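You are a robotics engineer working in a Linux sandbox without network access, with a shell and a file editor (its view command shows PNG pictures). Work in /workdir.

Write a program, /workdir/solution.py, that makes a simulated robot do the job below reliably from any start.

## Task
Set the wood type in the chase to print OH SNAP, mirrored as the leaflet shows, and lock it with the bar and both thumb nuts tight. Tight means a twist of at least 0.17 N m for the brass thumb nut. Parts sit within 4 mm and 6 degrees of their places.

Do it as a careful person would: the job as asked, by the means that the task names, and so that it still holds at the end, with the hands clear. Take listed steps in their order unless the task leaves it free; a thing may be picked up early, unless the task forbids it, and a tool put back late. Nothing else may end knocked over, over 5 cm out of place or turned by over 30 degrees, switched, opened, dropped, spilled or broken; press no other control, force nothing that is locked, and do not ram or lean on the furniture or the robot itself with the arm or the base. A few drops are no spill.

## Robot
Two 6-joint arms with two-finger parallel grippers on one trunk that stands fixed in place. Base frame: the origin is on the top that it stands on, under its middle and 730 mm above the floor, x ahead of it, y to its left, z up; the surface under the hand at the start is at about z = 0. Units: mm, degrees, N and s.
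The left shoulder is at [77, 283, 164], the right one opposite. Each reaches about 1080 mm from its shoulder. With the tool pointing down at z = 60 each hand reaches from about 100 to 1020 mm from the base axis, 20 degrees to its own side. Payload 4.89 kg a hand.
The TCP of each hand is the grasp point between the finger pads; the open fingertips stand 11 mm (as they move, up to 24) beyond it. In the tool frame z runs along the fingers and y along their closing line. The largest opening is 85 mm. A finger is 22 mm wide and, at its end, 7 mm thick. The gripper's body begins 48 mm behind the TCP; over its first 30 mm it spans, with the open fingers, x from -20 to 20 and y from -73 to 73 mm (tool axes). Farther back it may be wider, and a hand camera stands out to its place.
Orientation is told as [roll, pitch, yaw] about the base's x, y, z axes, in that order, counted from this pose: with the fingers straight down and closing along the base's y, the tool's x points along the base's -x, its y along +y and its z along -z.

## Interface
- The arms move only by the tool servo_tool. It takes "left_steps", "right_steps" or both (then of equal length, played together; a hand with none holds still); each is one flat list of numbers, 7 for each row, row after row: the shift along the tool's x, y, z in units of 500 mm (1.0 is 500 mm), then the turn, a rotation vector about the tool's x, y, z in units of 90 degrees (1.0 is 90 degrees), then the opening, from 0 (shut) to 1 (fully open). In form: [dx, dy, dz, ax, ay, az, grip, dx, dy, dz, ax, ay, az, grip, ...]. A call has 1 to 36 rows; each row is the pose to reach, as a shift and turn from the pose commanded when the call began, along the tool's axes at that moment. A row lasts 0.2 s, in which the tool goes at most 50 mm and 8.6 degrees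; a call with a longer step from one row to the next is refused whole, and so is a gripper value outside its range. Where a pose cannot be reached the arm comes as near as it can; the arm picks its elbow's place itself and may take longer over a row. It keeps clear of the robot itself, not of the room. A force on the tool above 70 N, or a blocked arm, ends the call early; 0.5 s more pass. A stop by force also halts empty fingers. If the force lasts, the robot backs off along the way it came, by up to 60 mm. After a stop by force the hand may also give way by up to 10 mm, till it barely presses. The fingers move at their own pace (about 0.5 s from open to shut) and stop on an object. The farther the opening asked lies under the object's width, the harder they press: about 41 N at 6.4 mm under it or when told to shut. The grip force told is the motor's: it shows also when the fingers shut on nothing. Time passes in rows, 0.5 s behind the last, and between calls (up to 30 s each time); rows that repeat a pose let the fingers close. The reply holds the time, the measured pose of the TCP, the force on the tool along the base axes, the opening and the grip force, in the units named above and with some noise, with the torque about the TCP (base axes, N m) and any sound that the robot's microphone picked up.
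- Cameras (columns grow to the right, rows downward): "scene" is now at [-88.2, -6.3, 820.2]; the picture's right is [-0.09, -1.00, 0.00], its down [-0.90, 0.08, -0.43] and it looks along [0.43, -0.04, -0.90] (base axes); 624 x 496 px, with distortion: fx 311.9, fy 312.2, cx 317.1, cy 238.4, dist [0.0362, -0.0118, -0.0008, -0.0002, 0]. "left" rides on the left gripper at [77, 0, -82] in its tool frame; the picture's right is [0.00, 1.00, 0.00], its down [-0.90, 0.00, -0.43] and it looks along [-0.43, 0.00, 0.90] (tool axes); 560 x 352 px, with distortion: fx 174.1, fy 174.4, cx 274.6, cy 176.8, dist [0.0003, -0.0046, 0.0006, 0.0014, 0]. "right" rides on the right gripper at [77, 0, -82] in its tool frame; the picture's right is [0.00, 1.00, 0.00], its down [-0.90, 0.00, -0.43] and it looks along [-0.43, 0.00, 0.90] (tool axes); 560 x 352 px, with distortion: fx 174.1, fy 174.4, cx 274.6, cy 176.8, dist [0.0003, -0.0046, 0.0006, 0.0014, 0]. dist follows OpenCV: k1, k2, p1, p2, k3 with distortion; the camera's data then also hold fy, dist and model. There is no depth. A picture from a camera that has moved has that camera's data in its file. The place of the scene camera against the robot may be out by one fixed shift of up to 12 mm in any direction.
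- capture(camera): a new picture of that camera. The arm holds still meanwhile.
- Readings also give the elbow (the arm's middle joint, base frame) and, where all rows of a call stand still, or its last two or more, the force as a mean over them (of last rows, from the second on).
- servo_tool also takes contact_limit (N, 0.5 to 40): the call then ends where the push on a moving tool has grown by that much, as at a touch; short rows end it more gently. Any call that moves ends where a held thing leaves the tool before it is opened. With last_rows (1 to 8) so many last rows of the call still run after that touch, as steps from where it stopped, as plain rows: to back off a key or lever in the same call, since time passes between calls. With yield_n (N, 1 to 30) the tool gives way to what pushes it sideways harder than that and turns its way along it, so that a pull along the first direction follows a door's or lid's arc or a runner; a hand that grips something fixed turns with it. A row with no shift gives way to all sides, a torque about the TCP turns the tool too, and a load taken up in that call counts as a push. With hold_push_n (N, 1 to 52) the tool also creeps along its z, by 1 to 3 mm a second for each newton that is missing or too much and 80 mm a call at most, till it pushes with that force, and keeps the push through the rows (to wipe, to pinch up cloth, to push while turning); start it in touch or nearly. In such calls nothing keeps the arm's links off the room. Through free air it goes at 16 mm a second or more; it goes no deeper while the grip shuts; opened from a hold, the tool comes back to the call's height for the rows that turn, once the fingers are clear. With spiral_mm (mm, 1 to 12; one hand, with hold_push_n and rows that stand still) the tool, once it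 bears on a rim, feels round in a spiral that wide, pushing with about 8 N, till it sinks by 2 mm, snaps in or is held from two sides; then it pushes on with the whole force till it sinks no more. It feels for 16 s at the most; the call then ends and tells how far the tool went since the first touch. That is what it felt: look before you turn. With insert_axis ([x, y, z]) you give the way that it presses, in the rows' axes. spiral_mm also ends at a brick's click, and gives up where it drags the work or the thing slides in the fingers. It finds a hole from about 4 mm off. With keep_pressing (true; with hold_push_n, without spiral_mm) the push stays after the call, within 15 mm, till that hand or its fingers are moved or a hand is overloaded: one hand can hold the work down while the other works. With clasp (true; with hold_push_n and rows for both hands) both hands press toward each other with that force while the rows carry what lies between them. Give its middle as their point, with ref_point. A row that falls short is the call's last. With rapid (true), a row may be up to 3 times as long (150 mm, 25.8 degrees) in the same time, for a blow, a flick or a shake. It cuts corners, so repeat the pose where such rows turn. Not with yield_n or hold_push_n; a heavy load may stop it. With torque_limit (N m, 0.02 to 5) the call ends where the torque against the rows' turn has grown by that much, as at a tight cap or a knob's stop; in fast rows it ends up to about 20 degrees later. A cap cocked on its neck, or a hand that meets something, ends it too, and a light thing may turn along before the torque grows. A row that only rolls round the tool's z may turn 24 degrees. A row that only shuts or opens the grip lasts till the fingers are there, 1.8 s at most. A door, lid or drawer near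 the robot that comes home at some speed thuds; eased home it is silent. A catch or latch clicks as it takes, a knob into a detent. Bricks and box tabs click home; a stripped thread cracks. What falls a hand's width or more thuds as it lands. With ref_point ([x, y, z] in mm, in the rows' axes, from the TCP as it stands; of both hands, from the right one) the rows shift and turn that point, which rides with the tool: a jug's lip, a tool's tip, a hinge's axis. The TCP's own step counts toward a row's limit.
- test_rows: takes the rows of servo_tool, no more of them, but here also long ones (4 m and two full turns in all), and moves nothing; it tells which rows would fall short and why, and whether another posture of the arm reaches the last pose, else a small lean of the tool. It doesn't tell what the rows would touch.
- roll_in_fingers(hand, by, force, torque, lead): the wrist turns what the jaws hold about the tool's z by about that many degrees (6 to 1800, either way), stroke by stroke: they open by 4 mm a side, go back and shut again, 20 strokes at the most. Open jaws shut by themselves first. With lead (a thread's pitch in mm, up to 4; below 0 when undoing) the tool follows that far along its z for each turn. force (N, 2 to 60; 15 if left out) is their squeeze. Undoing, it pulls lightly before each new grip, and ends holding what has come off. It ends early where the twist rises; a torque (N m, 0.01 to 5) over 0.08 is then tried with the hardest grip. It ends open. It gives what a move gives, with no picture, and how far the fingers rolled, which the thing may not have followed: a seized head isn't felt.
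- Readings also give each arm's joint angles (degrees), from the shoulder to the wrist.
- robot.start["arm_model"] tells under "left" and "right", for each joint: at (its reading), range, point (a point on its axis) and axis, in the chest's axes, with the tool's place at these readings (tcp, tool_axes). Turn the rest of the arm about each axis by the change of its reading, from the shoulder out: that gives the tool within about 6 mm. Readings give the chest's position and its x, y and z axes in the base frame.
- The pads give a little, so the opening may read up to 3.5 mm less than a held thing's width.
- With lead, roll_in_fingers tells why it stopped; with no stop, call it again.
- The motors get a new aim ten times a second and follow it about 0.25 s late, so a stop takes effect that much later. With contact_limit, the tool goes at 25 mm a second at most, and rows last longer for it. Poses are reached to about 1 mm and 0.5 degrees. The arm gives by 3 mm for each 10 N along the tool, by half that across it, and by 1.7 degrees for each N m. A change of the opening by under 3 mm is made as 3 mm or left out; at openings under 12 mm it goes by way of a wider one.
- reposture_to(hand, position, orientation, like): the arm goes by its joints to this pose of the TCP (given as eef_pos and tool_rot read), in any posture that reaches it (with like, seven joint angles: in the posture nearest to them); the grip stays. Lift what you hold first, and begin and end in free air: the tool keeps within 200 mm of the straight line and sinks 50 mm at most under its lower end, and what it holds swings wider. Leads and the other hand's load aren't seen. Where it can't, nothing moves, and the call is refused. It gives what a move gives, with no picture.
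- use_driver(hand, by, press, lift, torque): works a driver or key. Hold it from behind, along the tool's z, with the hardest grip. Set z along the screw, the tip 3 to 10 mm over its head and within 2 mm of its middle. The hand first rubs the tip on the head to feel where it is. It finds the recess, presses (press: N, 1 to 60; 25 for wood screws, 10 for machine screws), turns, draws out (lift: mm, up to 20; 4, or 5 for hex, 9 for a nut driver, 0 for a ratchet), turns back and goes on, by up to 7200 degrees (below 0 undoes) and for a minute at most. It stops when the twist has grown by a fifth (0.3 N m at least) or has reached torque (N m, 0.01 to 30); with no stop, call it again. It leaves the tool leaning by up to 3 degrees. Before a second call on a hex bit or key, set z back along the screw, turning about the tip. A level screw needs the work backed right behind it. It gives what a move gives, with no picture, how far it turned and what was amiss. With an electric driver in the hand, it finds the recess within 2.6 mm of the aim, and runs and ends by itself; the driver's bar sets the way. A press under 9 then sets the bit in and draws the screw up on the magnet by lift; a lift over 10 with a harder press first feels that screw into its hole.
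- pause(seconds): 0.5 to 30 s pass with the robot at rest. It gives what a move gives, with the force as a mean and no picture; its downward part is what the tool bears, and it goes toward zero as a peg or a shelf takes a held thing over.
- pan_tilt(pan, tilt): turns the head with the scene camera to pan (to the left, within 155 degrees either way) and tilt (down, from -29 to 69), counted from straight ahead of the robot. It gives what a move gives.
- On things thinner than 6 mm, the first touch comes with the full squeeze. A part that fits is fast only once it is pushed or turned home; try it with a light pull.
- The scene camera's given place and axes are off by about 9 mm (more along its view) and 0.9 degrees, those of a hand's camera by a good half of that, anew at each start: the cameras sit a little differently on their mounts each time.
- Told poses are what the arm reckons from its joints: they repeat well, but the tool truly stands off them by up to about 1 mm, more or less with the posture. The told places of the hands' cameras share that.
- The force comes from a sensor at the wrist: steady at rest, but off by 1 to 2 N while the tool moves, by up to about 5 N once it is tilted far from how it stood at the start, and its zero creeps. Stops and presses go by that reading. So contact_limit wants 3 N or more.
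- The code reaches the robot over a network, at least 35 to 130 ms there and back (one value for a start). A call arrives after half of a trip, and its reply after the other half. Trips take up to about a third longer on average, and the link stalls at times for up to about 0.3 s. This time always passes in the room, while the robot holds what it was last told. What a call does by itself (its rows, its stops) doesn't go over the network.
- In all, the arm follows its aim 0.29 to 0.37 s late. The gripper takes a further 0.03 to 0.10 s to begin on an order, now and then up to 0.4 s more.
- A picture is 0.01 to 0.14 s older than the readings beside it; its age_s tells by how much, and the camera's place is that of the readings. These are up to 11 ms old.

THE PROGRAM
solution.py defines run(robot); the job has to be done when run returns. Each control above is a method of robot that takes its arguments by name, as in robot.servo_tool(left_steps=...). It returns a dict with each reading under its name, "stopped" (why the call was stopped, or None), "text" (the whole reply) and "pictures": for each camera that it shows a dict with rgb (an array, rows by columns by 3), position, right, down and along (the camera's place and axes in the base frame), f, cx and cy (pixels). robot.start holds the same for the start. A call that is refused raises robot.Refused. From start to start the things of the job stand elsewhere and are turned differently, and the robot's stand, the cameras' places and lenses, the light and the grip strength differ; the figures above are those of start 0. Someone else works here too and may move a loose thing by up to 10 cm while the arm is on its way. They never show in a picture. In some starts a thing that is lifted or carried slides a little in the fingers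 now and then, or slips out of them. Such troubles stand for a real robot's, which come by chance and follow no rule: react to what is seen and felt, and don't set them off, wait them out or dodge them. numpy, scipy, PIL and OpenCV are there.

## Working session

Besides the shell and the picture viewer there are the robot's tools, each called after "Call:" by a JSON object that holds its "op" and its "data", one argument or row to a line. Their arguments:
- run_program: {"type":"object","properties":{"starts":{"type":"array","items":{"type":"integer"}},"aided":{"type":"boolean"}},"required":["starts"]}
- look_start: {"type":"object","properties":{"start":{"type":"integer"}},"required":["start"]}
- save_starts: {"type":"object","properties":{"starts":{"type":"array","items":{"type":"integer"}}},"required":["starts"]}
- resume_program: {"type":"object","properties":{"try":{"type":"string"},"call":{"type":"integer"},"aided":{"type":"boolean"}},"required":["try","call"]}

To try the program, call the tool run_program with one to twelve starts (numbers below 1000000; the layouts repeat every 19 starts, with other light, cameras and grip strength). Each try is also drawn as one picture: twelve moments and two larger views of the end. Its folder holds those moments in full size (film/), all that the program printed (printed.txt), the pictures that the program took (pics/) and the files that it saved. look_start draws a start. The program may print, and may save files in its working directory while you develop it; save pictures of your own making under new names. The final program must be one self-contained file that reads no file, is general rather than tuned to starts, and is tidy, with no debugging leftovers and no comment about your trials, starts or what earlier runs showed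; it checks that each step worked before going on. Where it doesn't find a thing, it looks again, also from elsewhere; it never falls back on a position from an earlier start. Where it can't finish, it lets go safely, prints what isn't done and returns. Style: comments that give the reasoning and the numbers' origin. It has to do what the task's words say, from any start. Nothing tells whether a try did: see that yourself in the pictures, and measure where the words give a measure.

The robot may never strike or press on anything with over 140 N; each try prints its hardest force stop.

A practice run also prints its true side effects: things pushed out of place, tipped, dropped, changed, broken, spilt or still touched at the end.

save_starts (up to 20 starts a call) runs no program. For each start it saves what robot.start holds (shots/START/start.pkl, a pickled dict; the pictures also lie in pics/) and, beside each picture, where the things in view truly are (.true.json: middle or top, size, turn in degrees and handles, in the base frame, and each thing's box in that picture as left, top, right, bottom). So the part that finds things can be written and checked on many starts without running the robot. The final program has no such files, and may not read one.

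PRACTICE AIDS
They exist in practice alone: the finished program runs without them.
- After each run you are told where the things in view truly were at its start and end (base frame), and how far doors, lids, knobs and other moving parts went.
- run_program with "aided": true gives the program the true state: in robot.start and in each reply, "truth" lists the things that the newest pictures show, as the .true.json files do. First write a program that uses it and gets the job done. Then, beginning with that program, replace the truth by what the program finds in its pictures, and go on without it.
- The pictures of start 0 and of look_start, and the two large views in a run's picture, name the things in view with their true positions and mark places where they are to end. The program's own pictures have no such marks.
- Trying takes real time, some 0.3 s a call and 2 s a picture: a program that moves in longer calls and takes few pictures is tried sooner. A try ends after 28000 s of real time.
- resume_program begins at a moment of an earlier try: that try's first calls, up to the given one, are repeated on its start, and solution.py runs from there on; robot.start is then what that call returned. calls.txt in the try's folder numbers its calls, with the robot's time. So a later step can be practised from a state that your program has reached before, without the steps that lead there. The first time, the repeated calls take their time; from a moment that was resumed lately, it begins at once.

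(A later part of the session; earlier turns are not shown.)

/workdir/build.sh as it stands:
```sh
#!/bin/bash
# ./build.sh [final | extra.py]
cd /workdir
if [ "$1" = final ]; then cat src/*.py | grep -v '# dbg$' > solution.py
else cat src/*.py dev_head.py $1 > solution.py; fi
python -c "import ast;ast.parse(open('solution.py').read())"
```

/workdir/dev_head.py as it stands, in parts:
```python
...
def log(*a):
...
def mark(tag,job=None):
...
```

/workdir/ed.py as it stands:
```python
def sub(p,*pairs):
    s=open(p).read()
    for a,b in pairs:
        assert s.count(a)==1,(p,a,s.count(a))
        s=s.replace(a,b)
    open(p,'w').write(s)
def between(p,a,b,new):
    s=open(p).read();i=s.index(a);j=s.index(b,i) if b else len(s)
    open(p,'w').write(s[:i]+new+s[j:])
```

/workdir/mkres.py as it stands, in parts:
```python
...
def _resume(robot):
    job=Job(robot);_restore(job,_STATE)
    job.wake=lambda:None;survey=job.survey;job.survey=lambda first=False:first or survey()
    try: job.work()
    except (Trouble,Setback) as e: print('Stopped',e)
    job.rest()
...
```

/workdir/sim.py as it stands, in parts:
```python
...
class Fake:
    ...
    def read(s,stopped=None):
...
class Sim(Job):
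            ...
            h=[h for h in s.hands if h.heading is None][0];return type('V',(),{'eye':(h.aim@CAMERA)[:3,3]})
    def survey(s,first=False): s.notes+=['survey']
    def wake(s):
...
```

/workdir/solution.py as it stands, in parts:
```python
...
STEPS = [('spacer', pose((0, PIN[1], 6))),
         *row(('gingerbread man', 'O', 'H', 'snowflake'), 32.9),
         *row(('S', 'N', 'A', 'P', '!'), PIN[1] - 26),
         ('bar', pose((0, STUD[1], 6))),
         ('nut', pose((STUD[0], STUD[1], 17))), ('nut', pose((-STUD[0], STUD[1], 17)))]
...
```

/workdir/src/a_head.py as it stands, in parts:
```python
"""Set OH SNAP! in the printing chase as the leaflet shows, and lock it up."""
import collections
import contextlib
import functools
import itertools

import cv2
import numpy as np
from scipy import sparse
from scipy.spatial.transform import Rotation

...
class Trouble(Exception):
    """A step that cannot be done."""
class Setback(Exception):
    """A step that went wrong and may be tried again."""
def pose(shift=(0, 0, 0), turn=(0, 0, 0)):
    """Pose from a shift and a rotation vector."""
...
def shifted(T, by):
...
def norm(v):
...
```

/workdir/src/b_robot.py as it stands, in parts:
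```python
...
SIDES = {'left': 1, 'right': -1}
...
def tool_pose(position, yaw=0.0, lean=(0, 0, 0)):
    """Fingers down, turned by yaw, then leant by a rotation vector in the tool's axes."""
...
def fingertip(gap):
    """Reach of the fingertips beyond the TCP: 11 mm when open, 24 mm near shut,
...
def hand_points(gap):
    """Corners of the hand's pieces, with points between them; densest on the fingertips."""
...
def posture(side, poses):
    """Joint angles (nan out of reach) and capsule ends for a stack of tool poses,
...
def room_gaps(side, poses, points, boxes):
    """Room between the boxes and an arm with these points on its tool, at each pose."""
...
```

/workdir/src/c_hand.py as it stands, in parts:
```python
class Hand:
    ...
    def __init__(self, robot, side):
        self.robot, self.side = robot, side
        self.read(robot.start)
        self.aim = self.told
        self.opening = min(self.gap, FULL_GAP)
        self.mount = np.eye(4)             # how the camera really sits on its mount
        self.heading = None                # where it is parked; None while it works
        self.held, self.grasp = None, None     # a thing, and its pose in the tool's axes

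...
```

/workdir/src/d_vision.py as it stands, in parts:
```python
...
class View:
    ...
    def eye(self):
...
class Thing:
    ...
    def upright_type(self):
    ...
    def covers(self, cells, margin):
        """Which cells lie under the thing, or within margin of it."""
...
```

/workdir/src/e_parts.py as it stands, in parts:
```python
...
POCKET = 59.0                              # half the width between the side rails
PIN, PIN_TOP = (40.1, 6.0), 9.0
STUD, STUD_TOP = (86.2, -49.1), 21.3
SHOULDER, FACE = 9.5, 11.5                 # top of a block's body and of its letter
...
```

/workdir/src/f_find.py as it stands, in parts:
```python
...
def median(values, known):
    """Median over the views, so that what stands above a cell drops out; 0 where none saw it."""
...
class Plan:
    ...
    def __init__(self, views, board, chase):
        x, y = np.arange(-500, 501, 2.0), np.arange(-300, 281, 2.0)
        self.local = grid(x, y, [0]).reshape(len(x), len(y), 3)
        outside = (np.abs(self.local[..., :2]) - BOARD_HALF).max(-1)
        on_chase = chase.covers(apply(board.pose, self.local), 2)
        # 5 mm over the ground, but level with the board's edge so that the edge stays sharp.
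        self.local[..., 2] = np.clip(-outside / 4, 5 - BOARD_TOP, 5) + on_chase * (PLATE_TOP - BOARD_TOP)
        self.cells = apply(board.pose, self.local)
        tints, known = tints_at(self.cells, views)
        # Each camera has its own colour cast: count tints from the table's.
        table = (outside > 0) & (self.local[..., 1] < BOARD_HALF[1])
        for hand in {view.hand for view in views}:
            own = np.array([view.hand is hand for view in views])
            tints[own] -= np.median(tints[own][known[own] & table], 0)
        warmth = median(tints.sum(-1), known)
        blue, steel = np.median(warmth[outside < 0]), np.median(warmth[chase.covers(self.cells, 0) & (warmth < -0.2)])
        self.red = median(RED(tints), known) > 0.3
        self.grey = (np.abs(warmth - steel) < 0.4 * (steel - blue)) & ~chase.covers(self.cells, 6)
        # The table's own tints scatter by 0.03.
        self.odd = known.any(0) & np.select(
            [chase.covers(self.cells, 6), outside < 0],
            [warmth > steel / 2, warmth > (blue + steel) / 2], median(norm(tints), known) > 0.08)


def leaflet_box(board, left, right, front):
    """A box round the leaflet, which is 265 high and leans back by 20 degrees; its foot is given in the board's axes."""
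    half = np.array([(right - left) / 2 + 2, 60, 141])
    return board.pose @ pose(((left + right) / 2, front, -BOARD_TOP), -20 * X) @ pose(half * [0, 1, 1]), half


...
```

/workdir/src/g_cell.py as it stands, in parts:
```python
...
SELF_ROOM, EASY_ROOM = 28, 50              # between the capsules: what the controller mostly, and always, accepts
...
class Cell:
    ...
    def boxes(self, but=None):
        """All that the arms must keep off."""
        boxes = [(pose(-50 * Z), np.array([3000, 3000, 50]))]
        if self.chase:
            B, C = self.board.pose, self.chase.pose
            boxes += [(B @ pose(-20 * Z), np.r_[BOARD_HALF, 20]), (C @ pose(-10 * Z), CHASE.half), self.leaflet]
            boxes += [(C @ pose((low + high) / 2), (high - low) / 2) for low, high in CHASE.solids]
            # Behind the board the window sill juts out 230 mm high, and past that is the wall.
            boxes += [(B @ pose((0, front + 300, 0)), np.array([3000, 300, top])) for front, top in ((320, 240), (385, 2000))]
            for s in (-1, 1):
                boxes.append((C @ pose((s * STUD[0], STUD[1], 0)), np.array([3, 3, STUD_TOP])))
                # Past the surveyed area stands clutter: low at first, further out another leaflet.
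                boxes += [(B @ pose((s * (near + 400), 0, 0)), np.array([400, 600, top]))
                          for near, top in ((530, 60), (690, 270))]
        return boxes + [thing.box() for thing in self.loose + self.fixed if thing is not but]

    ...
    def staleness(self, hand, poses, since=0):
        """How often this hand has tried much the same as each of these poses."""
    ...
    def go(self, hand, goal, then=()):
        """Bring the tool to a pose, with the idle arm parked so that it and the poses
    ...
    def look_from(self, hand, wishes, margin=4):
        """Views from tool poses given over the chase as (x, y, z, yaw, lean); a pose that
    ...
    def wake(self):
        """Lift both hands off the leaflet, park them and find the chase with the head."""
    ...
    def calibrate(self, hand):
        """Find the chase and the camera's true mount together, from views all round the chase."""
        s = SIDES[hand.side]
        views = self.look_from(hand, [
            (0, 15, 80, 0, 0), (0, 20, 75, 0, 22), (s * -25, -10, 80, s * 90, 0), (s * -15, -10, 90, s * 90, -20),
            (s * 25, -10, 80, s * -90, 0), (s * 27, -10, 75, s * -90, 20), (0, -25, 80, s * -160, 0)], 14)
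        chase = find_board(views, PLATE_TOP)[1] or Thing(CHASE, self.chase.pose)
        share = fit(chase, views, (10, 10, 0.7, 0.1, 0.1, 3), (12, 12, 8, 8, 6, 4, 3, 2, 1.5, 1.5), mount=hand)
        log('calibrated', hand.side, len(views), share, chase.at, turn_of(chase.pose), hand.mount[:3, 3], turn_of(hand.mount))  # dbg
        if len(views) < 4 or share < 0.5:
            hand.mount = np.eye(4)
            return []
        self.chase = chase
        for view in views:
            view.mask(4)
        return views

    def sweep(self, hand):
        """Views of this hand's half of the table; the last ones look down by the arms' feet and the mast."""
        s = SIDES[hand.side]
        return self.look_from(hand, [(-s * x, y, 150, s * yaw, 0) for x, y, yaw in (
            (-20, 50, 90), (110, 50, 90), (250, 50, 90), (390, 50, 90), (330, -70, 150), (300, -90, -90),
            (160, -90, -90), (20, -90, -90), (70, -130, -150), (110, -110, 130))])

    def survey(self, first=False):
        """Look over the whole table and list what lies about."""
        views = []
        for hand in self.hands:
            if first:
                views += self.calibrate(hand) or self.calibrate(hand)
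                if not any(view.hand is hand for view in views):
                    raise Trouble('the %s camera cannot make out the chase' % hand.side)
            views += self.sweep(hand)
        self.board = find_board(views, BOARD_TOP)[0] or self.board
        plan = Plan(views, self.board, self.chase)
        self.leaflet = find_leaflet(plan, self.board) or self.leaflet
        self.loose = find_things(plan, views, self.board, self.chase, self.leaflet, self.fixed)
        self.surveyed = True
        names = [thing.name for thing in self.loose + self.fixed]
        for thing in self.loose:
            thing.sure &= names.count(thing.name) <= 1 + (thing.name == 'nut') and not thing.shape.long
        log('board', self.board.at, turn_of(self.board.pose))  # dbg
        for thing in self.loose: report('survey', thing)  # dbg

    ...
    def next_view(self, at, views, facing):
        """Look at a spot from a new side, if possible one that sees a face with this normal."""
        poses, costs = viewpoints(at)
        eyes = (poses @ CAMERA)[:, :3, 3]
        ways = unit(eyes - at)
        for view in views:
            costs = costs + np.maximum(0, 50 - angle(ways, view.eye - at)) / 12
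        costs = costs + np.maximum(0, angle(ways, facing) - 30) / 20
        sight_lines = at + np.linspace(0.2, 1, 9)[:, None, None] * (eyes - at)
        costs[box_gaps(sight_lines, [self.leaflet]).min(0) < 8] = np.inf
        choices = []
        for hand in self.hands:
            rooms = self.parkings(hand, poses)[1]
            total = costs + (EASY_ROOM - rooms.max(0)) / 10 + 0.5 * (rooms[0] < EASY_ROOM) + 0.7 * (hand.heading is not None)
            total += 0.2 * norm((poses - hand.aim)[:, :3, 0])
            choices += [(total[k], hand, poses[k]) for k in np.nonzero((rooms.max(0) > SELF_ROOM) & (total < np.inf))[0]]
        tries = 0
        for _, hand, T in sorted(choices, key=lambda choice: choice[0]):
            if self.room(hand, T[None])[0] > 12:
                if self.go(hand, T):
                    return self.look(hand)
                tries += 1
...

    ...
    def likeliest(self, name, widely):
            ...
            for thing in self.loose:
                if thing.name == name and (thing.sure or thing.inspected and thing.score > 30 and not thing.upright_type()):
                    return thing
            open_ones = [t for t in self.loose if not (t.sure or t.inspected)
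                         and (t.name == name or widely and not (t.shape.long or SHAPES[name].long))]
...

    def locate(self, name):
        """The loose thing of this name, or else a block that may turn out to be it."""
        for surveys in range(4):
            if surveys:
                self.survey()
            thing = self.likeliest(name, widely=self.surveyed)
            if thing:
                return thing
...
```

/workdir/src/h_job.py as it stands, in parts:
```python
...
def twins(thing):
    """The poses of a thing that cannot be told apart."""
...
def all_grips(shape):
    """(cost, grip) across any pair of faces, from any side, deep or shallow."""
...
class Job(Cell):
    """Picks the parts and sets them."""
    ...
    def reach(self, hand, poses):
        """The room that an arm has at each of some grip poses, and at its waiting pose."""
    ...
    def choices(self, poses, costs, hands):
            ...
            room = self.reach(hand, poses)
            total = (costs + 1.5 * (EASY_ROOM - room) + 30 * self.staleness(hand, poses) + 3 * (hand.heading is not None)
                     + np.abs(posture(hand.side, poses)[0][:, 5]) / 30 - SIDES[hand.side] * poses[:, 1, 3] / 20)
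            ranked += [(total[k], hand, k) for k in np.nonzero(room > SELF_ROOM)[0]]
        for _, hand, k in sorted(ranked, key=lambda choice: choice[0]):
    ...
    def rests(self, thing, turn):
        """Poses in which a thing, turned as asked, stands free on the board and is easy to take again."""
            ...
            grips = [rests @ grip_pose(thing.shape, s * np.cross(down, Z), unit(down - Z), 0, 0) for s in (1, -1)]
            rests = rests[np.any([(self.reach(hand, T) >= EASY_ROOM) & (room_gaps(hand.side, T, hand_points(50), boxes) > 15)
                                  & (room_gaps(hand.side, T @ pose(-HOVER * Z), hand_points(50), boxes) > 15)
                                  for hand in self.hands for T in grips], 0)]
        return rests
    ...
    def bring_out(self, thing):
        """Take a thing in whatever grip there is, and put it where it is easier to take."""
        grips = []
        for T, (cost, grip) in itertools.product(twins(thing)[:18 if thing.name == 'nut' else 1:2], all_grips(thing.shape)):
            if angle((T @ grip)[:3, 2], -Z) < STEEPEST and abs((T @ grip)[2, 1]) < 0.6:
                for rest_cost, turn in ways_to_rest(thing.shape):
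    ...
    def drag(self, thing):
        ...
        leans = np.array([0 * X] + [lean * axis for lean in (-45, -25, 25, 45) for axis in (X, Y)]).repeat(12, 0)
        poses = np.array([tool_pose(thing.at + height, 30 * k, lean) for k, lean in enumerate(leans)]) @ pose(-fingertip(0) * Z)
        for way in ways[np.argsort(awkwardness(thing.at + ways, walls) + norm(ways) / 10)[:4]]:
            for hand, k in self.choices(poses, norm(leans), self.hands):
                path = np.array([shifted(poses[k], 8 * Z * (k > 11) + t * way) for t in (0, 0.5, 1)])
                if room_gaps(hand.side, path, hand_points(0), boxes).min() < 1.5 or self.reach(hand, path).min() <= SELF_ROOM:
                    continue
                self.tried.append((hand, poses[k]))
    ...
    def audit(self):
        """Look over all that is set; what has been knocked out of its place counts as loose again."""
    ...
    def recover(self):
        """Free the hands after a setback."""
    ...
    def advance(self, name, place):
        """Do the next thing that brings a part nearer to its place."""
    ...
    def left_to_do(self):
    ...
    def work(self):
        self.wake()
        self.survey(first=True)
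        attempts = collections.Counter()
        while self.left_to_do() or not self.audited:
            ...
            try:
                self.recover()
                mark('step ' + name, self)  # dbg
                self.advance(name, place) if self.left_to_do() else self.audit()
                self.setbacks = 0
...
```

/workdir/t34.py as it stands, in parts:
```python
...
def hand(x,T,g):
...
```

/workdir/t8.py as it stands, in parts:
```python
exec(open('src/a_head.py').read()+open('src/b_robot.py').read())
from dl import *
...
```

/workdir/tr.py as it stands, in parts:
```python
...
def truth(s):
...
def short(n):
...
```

```bash
cd /workdir && python - <<'E'
from ed import *
# ---- head
sub('src/a_head.py',('''"""Set OH SNAP! in the printing chase as the leaflet shows, and lock it up."""
''','''"""Set OH SNAP! in the printing chase as the leaflet shows, and lock it up.

The head finds the chase.  Each hand camera is then calibrated on it and looks over
its half of the table.  Parts are found by their colour, then told apart and measured
by fitting models of their edges and letters to the pictures.  They go in one by one
in the leaflet's order: each is measured before the grip, again in the fingers over
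the chase, and checked once it is let go.  A part that lies badly is first put down
on a free spot of the board.  The nuts are run down till they stand the twist asked.
"""
'''))
# ---- hand
sub('src/c_hand.py',("""        self.mount = np.eye(4)             # how the camera really sits on its mount
""","""        self.mount = np.eye(4)             # how the camera really sits on its mount
        self.calibrated = False
"""))
# ---- find
sub('src/f_find.py',("""        blue, steel = np.median(warmth[outside < 0]), np.median(warmth[chase.covers(self.cells, 0) & (warmth < -0.2)])
""","""        blue = np.median(warmth[outside < 0])
        steel = np.median(warmth[chase.covers(self.cells, 0) & (warmth < -0.2)])
"""),
('''    """A box round the leaflet, which is 265 high and leans back by 20 degrees; its foot is given in the board's axes."""
''','''    """A box round the leaflet, whose foot is given in the board's axes.  It is 265 mm high
    and leans back by 20 degrees."""
'''))
# ---- cell
p='src/g_cell.py'
sub(p,
("""            boxes += [(B @ pose((0, front + 300, 0)), np.array([3000, 300, top])) for front, top in ((320, 240), (385, 2000))]
""","""            boxes += [(B @ pose((0, front + 300, 0)), np.array([3000, 300, top]))
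                      for front, top in ((320, 240), (385, 2000))]
"""),
("""            total = costs + (EASY_ROOM - rooms.max(0)) / 10 + 0.5 * (rooms[0] < EASY_ROOM) + 0.7 * (hand.heading is not None)
            total += 0.2 * norm((poses - hand.aim)[:, :3, 0])
            choices += [(total[k], hand, poses[k]) for k in np.nonzero((rooms.max(0) > SELF_ROOM) & (total < np.inf))[0]]
""","""            # Tight reaches cost extra, and so do moving the idle arm, changing hands and turning the wrist.
            total = (costs + (EASY_ROOM - rooms.max(0)) / 10 + 0.5 * (rooms[0] < EASY_ROOM)
                     + 0.7 * (hand.heading is not None) + 0.2 * norm((poses - hand.aim)[:, :3, 0]))
            possible = (rooms.max(0) > SELF_ROOM) & (total < np.inf)
            choices += [(total[k], hand, poses[k]) for k in np.nonzero(possible)[0]]
"""),
("""                if thing.name == name and (thing.sure or thing.inspected and thing.score > 30 and not thing.upright_type()):
                    return thing
""","""                unreadable = thing.inspected and thing.score > 30 and not thing.upright_type()
                if thing.name == name and (thing.sure or unreadable):
                    return thing
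"""),
("""    def survey(self, first=False):
""","""    def survey(self):
"""),
("""            if first:
                views += self.calibrate(hand) or self.calibrate(hand)
                if not any(view.hand is hand for view in views):
                    raise Trouble('the %s camera cannot make out the chase' % hand.side)
            views += self.sweep(hand)
""","""            if not hand.calibrated:
                views += self.calibrate(hand)
            views += self.sweep(hand)
"""),
("""            hand.mount = np.eye(4)
            return []
        self.chase = chase
""","""            hand.mount = np.eye(4)
            raise Setback('the %s camera did not make out the chase' % hand.side)
        self.chase, hand.calibrated = chase, True
"""))
# ---- job
p='src/h_job.py'
sub(p,
("""            total = (costs + 1.5 * (EASY_ROOM - room) + 30 * self.staleness(hand, poses) + 3 * (hand.heading is not None)
                     + np.abs(posture(hand.side, poses)[0][:, 5]) / 30 - SIDES[hand.side] * poses[:, 1, 3] / 20)
""","""            total = (costs + 1.5 * (EASY_ROOM - room) + np.abs(posture(hand.side, poses)[0][:, 5]) / 30
                     - SIDES[hand.side] * poses[:, 1, 3] / 20 + 3 * (hand.heading is not None)
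                     + 30 * self.staleness(hand, poses))
"""),
("""            rests = rests[np.any([(self.reach(hand, T) >= EASY_ROOM) & (room_gaps(hand.side, T, hand_points(50), boxes) > 15)
""","""            rests = rests[np.any([(self.reach(hand, T) >= EASY_ROOM)
                                  & (room_gaps(hand.side, T, hand_points(50), boxes) > 15)
"""),
("""        grips = []
        for T, (cost, grip) in itertools.product(twins(thing)[:18 if thing.name == 'nut' else 1:2], all_grips(thing.shape)):
""","""        grips, lies = [], twins(thing)[:18:2] if thing.name == 'nut' else twins(thing)[:1]
        for T, (cost, grip) in itertools.product(lies, all_grips(thing.shape)):
"""),
("""        poses = np.array([tool_pose(thing.at + height, 30 * k, lean) for k, lean in enumerate(leans)]) @ pose(-fingertip(0) * Z)
""","""        tips = np.array([tool_pose(thing.at + height, 30 * k, lean) for k, lean in enumerate(leans)])
        poses = tips @ pose(-fingertip(0) * Z)
"""),
("""                path = np.array([shifted(poses[k], 8 * Z * (k > 11) + t * way) for t in (0, 0.5, 1)])
                if room_gaps(hand.side, path, hand_points(0), boxes).min() < 1.5 or self.reach(hand, path).min() <= SELF_ROOM:
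""","""                # Leaning fingers touch with their edge, up to 8 mm sooner.
                path = np.array([shifted(poses[k], 8 * Z * leans[k].any() + t * way) for t in (0, 0.5, 1)])
                if (room_gaps(hand.side, path, hand_points(0), boxes).min() < 1.5
                        or self.reach(hand, path).min() <= SELF_ROOM):
"""),
("""        self.wake()
        self.survey(first=True)
        attempts""","""        attempts"""),
("""            try:
                self.recover()
""","""            try:
                if not self.chase:
                    self.wake()
                self.recover()
"""),
)
E
sed -i 's/job.wake=lambda:None;survey=job.survey;job.survey=lambda first=False:first or survey()/for h in job.hands: h.calibrated=True/' mkres.py
cat t35.py t36.py; grep -n "def work" -A45 src/h_job.py
```

```text
from sim import *
import io
# each part alone, at random places incl. near bases, among the other parts
for seed in range(int(sys.argv[1]),int(sys.argv[2])):
    rng=np.random.default_rng(seed);r,job,tr=make(seed%19,rng);t0=time.time();LOG.clear()
    for name in ['bar','spacer',*TYPE,'nut','nut']:
        while True:
            xy=apply(job.board.pose,np.array([[rng.uniform(-440,440),rng.uniform(-230,150),0]]))[0,:2]
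            if min(norm(xy-[60,420]),norm(xy-[60,-420]))<135 or norm(xy)<105 or job.chase.covers(np.r_[xy,0],10): continue
            t=rest_at(job,SHAPES[name],xy,rng)
            if t is None: continue
            o=apply(t.pose,t.shape.edges[:,:2+1])[:,:2]
            if min(norm(o-[60,420]).min(),norm(o-[60,-420]).min())>100 and norm(o).min()>70: job.loose.append(t);break
    first={id(t):t.pose.copy() for t in job.loose};adv=job.advance;rec=collections.defaultdict(list)
    def advance(name,place):
        job.notes=rec[name];return adv(name,place)
    job.advance=advance
    with contextlib.redirect_stdout(io.StringIO()) as out: res=solve(job)
    print(seed,res,'calls',r.n,'t %d cpu %d'%(r.t,time.time()-t0),{k[:4]:''.join(x[0] if x in 'Px' else '<%s>'%x for x in v) for k,v in rec.items() if v!=['P'] and v!=['P','P']},set(out.getvalue().split('\n'))-{''},flush=True)
    open('v/log%d.txt'%seed,'w').write('\n'.join(LOG))
    if res!='ok':
        n=job.left_to_do()[0][0];print('   ',[(first[id(t)][:3,3].round(),t.at.round(),t.pose[2,:3].round(1)) for t in job.loose if t.name==n]);open('v/log%d.txt'%seed,'w').write('\n'.join(LOG))
from sim import *
import io
# the current part dropped somewhere on the chase
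for seed in range(int(sys.argv[1]),int(sys.argv[2])):
    rng=np.random.default_rng(seed);r,job,tr=make(seed%19,rng);t0=time.time();LOG.clear()
    k=[0,1,2,3,4,5,6,7,8,9,10,11,12,11,12][seed%15]
    for name,place in STEPS[:k]:
        t=Thing(SHAPES[name],job.chase.pose@place);t.sure=True;t.place=place;job.fixed.append(t)
    name=STEPS[k][0];shape=SHAPES[name];long=shape.half[0]>30
    while True:
        at=apply(job.chase.pose,np.array([[rng.uniform(-115,115),rng.uniform(-75,75),10]]))[0]
        P=resting_poses(shape,at,[rng.uniform(-25,25)-90 if long or rng.random()<.6 else rng.uniform(0,360)],job.board,job.chase,True);T=P[rng.integers(len(P))]
        if abs(T[2,2])<0.7 and rng.random()<0.8: continue
        pts=apply(T,np.vstack([shape.edges[:,:3],grid(*[np.linspace(-h,h,int(h/2)+2) for h in shape.half*(0.7 if name=='nut' else 1,0.7 if name=='nut' else 1,1)])]))
        g=box_gaps(pts,job.boxes())
        if g.min()<-0.7 or (g<0.8).sum()<3: continue
        if cv2.pointPolygonTest(cv2.convexHull(pts[g<0.8,:2].astype('f4')),tuple(T[:2,3]),True)<1: continue
        break
    t=Thing(shape,T);job.loose.append(t);job.left_to_do=lambda:[s for s in STEPS[:k+1] if not any(t.place is s[1] for t in job.fixed)]
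    job.audit=lambda:setattr(job,'audited',True)
    with contextlib.redirect_stdout(io.StringIO()) as out: res=solve(job)
    print(seed,res,name[:5],(inv(job.chase.pose)@T)[:3,3].round(),T[2,:3].round(1),'cpu %d'%(time.time()-t0),''.join(x[0] if x in 'Px' else '<%s>'%x for x in job.notes[:8]),set(out.getvalue().split('\n'))-{''},flush=True)
    open('v/log%d.txt'%seed,'w').write('\n'.join(LOG))
524:    def work(self):
525-        attempts = collections.Counter()
526-        while self.left_to_do() or not self.audited:
527-            name, place = (self.left_to_do() or STEPS[-1:])[0]
528-            attempts[id(place)] += 1
529-            if attempts[id(place)] > 20:
530-                raise Trouble('the %s could not be set' % name)
531-            try:
532-                if not self.chase:
533-                    self.wake()
534-                self.recover()
535-                mark('step ' + name, self)  # dbg
536-                self.advance(name, place) if self.left_to_do() else self.audit()
537-                self.setbacks = 0
538-            except (Setback, self.robot.Refused) as setback:
539-                print('Trying again:', setback)
540-                self.surveyed, self.setbacks = False, self.setbacks + 1
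541-                log('SETBACK', setback)  # dbg
542-
543-    def rest(self):
544-        """Put down whatever is still held and take both hands away."""
545-        for tidy in (self.recover, self.recover, *[functools.partial(self.park, hand) for hand in 2 * self.hands]):
546-            with contextlib.suppress(Setback, Trouble, self.robot.Refused):
547-                tidy()
548-
549-
550-def run(robot):
551-    job = Job(robot)
552-    try:
553-        job.work()
554-    except (Trouble, Setback, robot.Refused) as trouble:
555-        print('Stopped, because %s. Not done: %s.' % (trouble, ', '.join(name for name, _ in job.left_to_do())))
556-    job.rest()
```

```bash
cd /workdir && ls shots | tr '\n' ' '; python - <<'E'
from tr import *
import numpy as np,os
P=[];O={}
for s in range(19):
    if not os.path.exists(f'shots/{s}'): continue
    T=truth(s);c=[t for t in T if 'chase' in t['name']][0]['centre']
    b=np.array([c[0]-25,c[1]])
    for t in T:
        p=np.array(t.get('centre',t.get('top'))[:2])
        if any(w in t['name'] for w in('block','nut','spacer','bar')) and abs(p[1]-b[1])<700: P.append((s,short(t['name']),(p-b).round(),p.round()))
        elif s in(0,5): print(s,t['name'],(p-b).round(),t.get('size'))
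for k,sg in ((1,1),(1,-1),(0,1),(0,-1)):
    print([(s,n,d.tolist()) for s,n,d,p in sorted(P,key=lambda x:-sg*x[2][k])[:5]])
E
grep -h -B1 -A8 "not where it was" runs/01[47]_*/dbg.txt | grep -E "hover|survey|inspect" | grep -v "d \[[ -]*[012]\.[0-9]* *-*[012]\.[0-9]* " | cut -c1-150 | head -20
```

```text
0 1 10 11 12 13 14 15 16 17 18 2 3 4 5 6 7 8 9 0 wood type greeting leaflet [265.   0.] [420.0, 193.0, 265.0]
0 printing chase [25.  0.] [220.0, 140.0, 31.0]
5 wood type greeting leaflet [267.  -7.] [420.0, 193.0, 265.0]
5 printing chase [25.  0.] [220.0, 140.0, 31.0]
5 blue project board [0. 0.] [780.0, 310.0, 11.0]
[220] hover left snowf [159.  59.  23.] tilt 0 sure 1 score -115 lead 0 share 0.19 match 0.28 | snowf d [ 38.6 -48.2   0.4] tilt 0
[226] inspect 2 None
[339] hover left A [471. 339.  17.] tilt 24 sure 1 score -58 lead 0 share 0.05 match 0.14 | A d [71.4 -3.9 -5.5] tilt 0
[348] inspect 2 None
[307] hover right N [ 256. -114.   22.] tilt 0 sure 1 score -68 lead 0 share 0.24 match 0.27 | N d [ -9.4 -94.7   0.6] tilt 0
[313] inspect 2 None
[435] hover right P [188. -55.  19.] tilt 29 sure 1 score -89 lead 0 share 0.29 match 0.28 | WRONG bar d [ 52.3 -25.4  -1.7] tilt 0
[441] inspect 2 nut [182. -48.  12.] tilt 89 sure 0 score 28 lead 14 share 0.38 match 1.00 | WRONG bar d [ 57.9 -32.5   5.3] tilt 0
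[445] inspect 3 nut [182. -51.  12.] tilt 90 sure 0 score 19 lead 19 share 0.21 match 1.00 | WRONG bar d [ 57.5 -28.5   5.3] tilt 0Traceback (most recent call last):
  File "<stdin>", line 6, in <module>
IndexError: list index out of range
```

```bash
cd /workdir && python - <<'E'
from tr import *
import numpy as np,os
P=[];O={}
for s in range(19):
    T=truth(s);c=[t for t in T if 'chase' in t['name']]
    if c: c=c[0]['centre']; b=np.array([c[0]-25,c[1]])
    else:
        c=[t for t in T if 'board' in t['name']]
        if not c: print('skip',s);continue
        b=np.array(c[0]['centre'][:2])
    for t in T:
        p=np.array(t.get('centre',t.get('top'))[:2])
        if any(w in t['name'] for w in('block','nut','spacer','bar')) and abs(p[1]-b[1])<700: P.append((s,short(t['name']),(p-b).round(),p.round()))
        elif abs(p[1]-b[1])>300: O.setdefault(t['name'],[]).append((p-b).round().tolist())
for k,sg in ((1,1),(1,-1),(0,1),(0,-1)):
    print([(s,n,d.tolist()) for s,n,d,p in sorted(P,key=lambda x:-sg*x[2][k])[:5]])
for k,v in O.items(): print(k,v[:4])
E
```

```text
skip 17
[(14, 'o', [-63.0, 421.0]), (0, 'snow', [-103.0, 408.0]), (8, 'spacer', [-43.0, 403.0]), (10, 'n', [-105.0, 402.0]), (18, 'o', [10.0, 389.0])]
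[(2, 'h', [59.0, -418.0]), (0, 'h', [36.0, -407.0]), (0, 'nut', [-37.0, -404.0]), (10, 'nut', [-9.0, -389.0]), (18, 'nut', [-11.0, -389.0])]
[(5, 'h', [188.0, -320.0]), (1, 'h', [181.0, -249.0]), (7, 'spacer', [176.0, 280.0]), (6, 'a', [172.0, 311.0]), (14, 'nut', [169.0, -267.0])]
[(6, 'bar', [-247.0, 205.0]), (3, 'bar', [-224.0, 89.0]), (11, 'n', [-202.0, 160.0]), (5, 'bar', [-201.0, -158.0]), (11, 'snow', [-195.0, 236.0])]
```

```bash
cd /workdir && python - <<'E'
from ed import *
p='src/g_cell.py'
sub(p,
('''    def sweep(self, hand):
        """Views of this hand's half of the table; the last ones look down by the arms' feet and the mast."""
        s = SIDES[hand.side]
        return self.look_from(hand, [(-s * x, y, 150, s * yaw, 0) for x, y, yaw in (
            (-20, 50, 90), (110, 50, 90), (250, 50, 90), (390, 50, 90), (330, -70, 150), (300, -90, -90),
            (160, -90, -90), (20, -90, -90), (70, -130, -150), (110, -110, 130))])
''','''    def sweep(self, hand, scatter):
        """Views of this hand's half of the table; the last ones look down by the arms' feet and the mast.
        Each is taken from up to scatter mm and degrees off its usual place."""
        s = SIDES[hand.side]
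        stations = np.array([(-20, 50, 90), (110, 50, 90), (250, 50, 90), (390, 50, 90), (330, -70, 150),
                             (300, -90, -90), (160, -90, -90), (20, -90, -90), (70, -130, -150), (110, -110, 130)])
        stations = stations + self.random.uniform(-scatter, scatter, stations.shape)
        return self.look_from(hand, [(-s * x, y, 150, s * yaw, 0) for x, y, yaw in stations])
'''),
("    def survey(self):\n","    def survey(self, scatter):\n"),
("self.sweep(hand)\n","self.sweep(hand, scatter)\n"),
('''        """The loose thing of this name, or else a block that may turn out to be it."""
        for surveys in range(4):
            if surveys:
                self.survey()
''','''        """The loose thing of this name, or else a block that may turn out to be it.
        If what is known does not show it, the table is surveyed, and then again from other places."""
        for scatter in (None, 0, 20, 35, 35):
            if scatter is not None:
                self.survey(scatter)
'''))
p='src/h_job.py'
between(p,"    def work(self):",None,'''    def work(self):
        attempts = collections.Counter()
        while self.left_to_do() or not self.audited:
            name, place = (self.left_to_do() or STEPS[-1:])[0]
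            attempts[id(place)] += 1
            if attempts[id(place)] > 20:
                raise Trouble('the %s could not be set' % name)
            try:
                if not self.chase:
                    self.wake()
                self.recover()
                mark('step ' + name, self)  # dbg
                if self.left_to_do():
                    self.advance(name, place)
                else:
                    self.audit()
                self.setbacks = 0
            except (Setback, self.robot.Refused) as setback:
                print('Trying again:', setback)
                self.surveyed, self.setbacks = False, self.setbacks + 1
                log('SETBACK', setback)  # dbg

    def rest(self):
        """Put down whatever is still held and take both hands away.  Each is tried twice,
        since one arm may be in the other's way."""
        for tidy in 2 * [self.recover] + [functools.partial(self.park, hand) for hand in 2 * self.hands]:
            with contextlib.suppress(Setback, Trouble, self.robot.Refused):
                tidy()


def run(robot):
    job = Job(robot)
    try:
        job.work()
        print('The type is set and locked.')
    except Exception as trouble:           # whatever it is, nothing may be left hanging in the fingers
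        log(_tb.format_exc())  # dbg
        undone = [name for name, _ in job.left_to_do()] or ['the last check']
        print('Stopped, because %s. Not done: %s.' % (trouble, ', '.join(undone)))
    job.rest()
''')
E
sed -i 's/def survey(s,first=False)/def survey(s,scatter)/' sim.py; sed -n 60,100p sim.py; ./build.sh; python - <<'E'
import ast,collections
src=''.join(l for l in open('/workdir/solution.py').read().split('# ---- dev only')[0].splitlines(True) if not l.rstrip().endswith('# dbg'))
t=ast.parse(src)
loads=collections.Counter();
for n in ast.walk(t):
    if isinstance(n,ast.Name) and isinstance(n.ctx,ast.Load): loads[n.id]+=1
    if isinstance(n,ast.Attribute) and isinstance(n.ctx,ast.Load): loads[n.attr]+=1
for n in ast.walk(t):
    if isinstance(n,(ast.FunctionDef,ast.ClassDef)) and not loads[n.name] and not n.name.startswith('__'): print('unused def',n.name)
    if isinstance(n,ast.Attribute) and isinstance(n.ctx,ast.Store) and not loads[n.attr]: print('unused attr',n.attr)
    if isinstance(n,ast.FunctionDef):
        L={m.id for m in ast.walk(n) if isinstance(m,ast.Name) and isinstance(m.ctx,ast.Load)}
        for m in ast.walk(n):
            if isinstance(m,ast.Name) and isinstance(m.ctx,ast.Store) and m.id not in L and m.id!='_': print('unused local',n.name,m.id)
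        for a in n.args.args:
            if a.arg not in L and a.arg!='self': print('unused arg',n.name,a.arg)
for n in t.body:
    if isinstance(n,ast.Assign):
        for m in ast.walk(n):
            if isinstance(m,ast.Name) and isinstance(m.ctx,ast.Store) and not loads[m.id]: print('unused global',m.id)
for k,l in enumerate(src.split('\n')):
    if len(l)>120: print(k,len(l),l[:60])
E
```

```text
for n,v in dict(nudge=None,fit=1,edge_score=100,letter_match=1,report=None,mark=None).items(): setattr(dv,n,(lambda v:lambda *a,**k:v)(v))
_feel=Hand.feel
Hand.feel=lambda h,g:(_feel(h,g),h.gap<1)[1]
LOG=[];dv.log=lambda *a:LOG.append(' '.join(('%.1f'%x if isinstance(x,float) else str(x)) for x in a))
def rest_at(job,shape,xy,rng,lying=0.25,tilt=None):
    at=np.r_[xy,20.];P=resting_poses(shape,at,[rng.uniform(0,360)],job.board,job.chase,False)
    faces=6 if shape.name in TYPE else 2;face=rng.integers(1,faces) if rng.random()<lying and shape.name!='nut' else 0
    ok=[T for T in P[face::faces] if -1.5<box_gaps(apply(T,shape.edges[:,:3]),job.boxes()[:3]).min()<1.5 and box_gaps(apply(T,shape.edges[:,:3]),job.boxes()[2:]).min()>2]
    ok=[T for T in ok if abs(T[2,:3]).max()<0.999 or box_gaps((T[:3,3]-shape.depth(T)*Z)[None],job.boxes()[:3])[0]<1]
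    return Thing(shape,ok[-1]) if ok else None
def make(layout,rng,noise=14):
    r=Fake(noise);job=r.job=Sim(r);job.notes=[];tr=truth(layout)
    c=([t['centre'] for t in tr if 'chase' in t['name']]+[[370,-80]])[0];l=[t['centre'] for t in tr if 'greeting' in t['name']][0]
    job.chase=Thing(CHASE,pose((c[0],c[1],21),-90*Z));job.board=Thing(BOARD,pose((c[0]-25,c[1],11),-90*Z))
    job.leaflet=leaflet_box(job.board,c[1]-l[1]-210,c[1]-l[1]+210,l[0]-96-c[0]+25);job.surveyed=True
    return r,job,tr
def solve(job):
    for t in job.loose: t.sure=t.inspected=True;t.score=100
    try: job.work();return 'ok'
    except Trouble as e: return 'TROUBLE %s'%e
unused local edge_scores score
unused local edge_scores score
unused def run
unused global PIN_TOP
```

```bash
cd /workdir && sed -i 's/^PIN, PIN_TOP = (40.1, 6.0), 9.0$/PIN = (40.1, 6.0)                          # the two pins that hold the spacer, at plus and minus x/; s/^STUD, STUD_TOP = (86.2, -49.1), 21.3$/STUD, STUD_TOP = (86.2, -49.1), 21.3       # likewise the two studs for bar and nuts/' src/e_parts.py && ./build.sh && cp solution.py v/sol_018.py && timeout 500 python t36.py 0 6
```

```text
0 ok space [ 20. -56.   8.] [0.  0.1 1. ] cpu 2 PP set()
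1 ok ginge [-65. -27.  27.] [-1.  0.  0.] cpu 1 PP set()
2 ok O [90. 17. 12.] [ 0.  0. -1.] cpu 2 PPP set()
3 ok H [ -5. -51.  12.] [ 0.  0. -1.] cpu 2 PPP set()
4 ok snowf [-45.  52.  28.] [0.1 0.2 1. ] cpu 1 PP set()
5 ok S [-21. -68.  12.] [0. 0. 1.] cpu 1 PP set()
```

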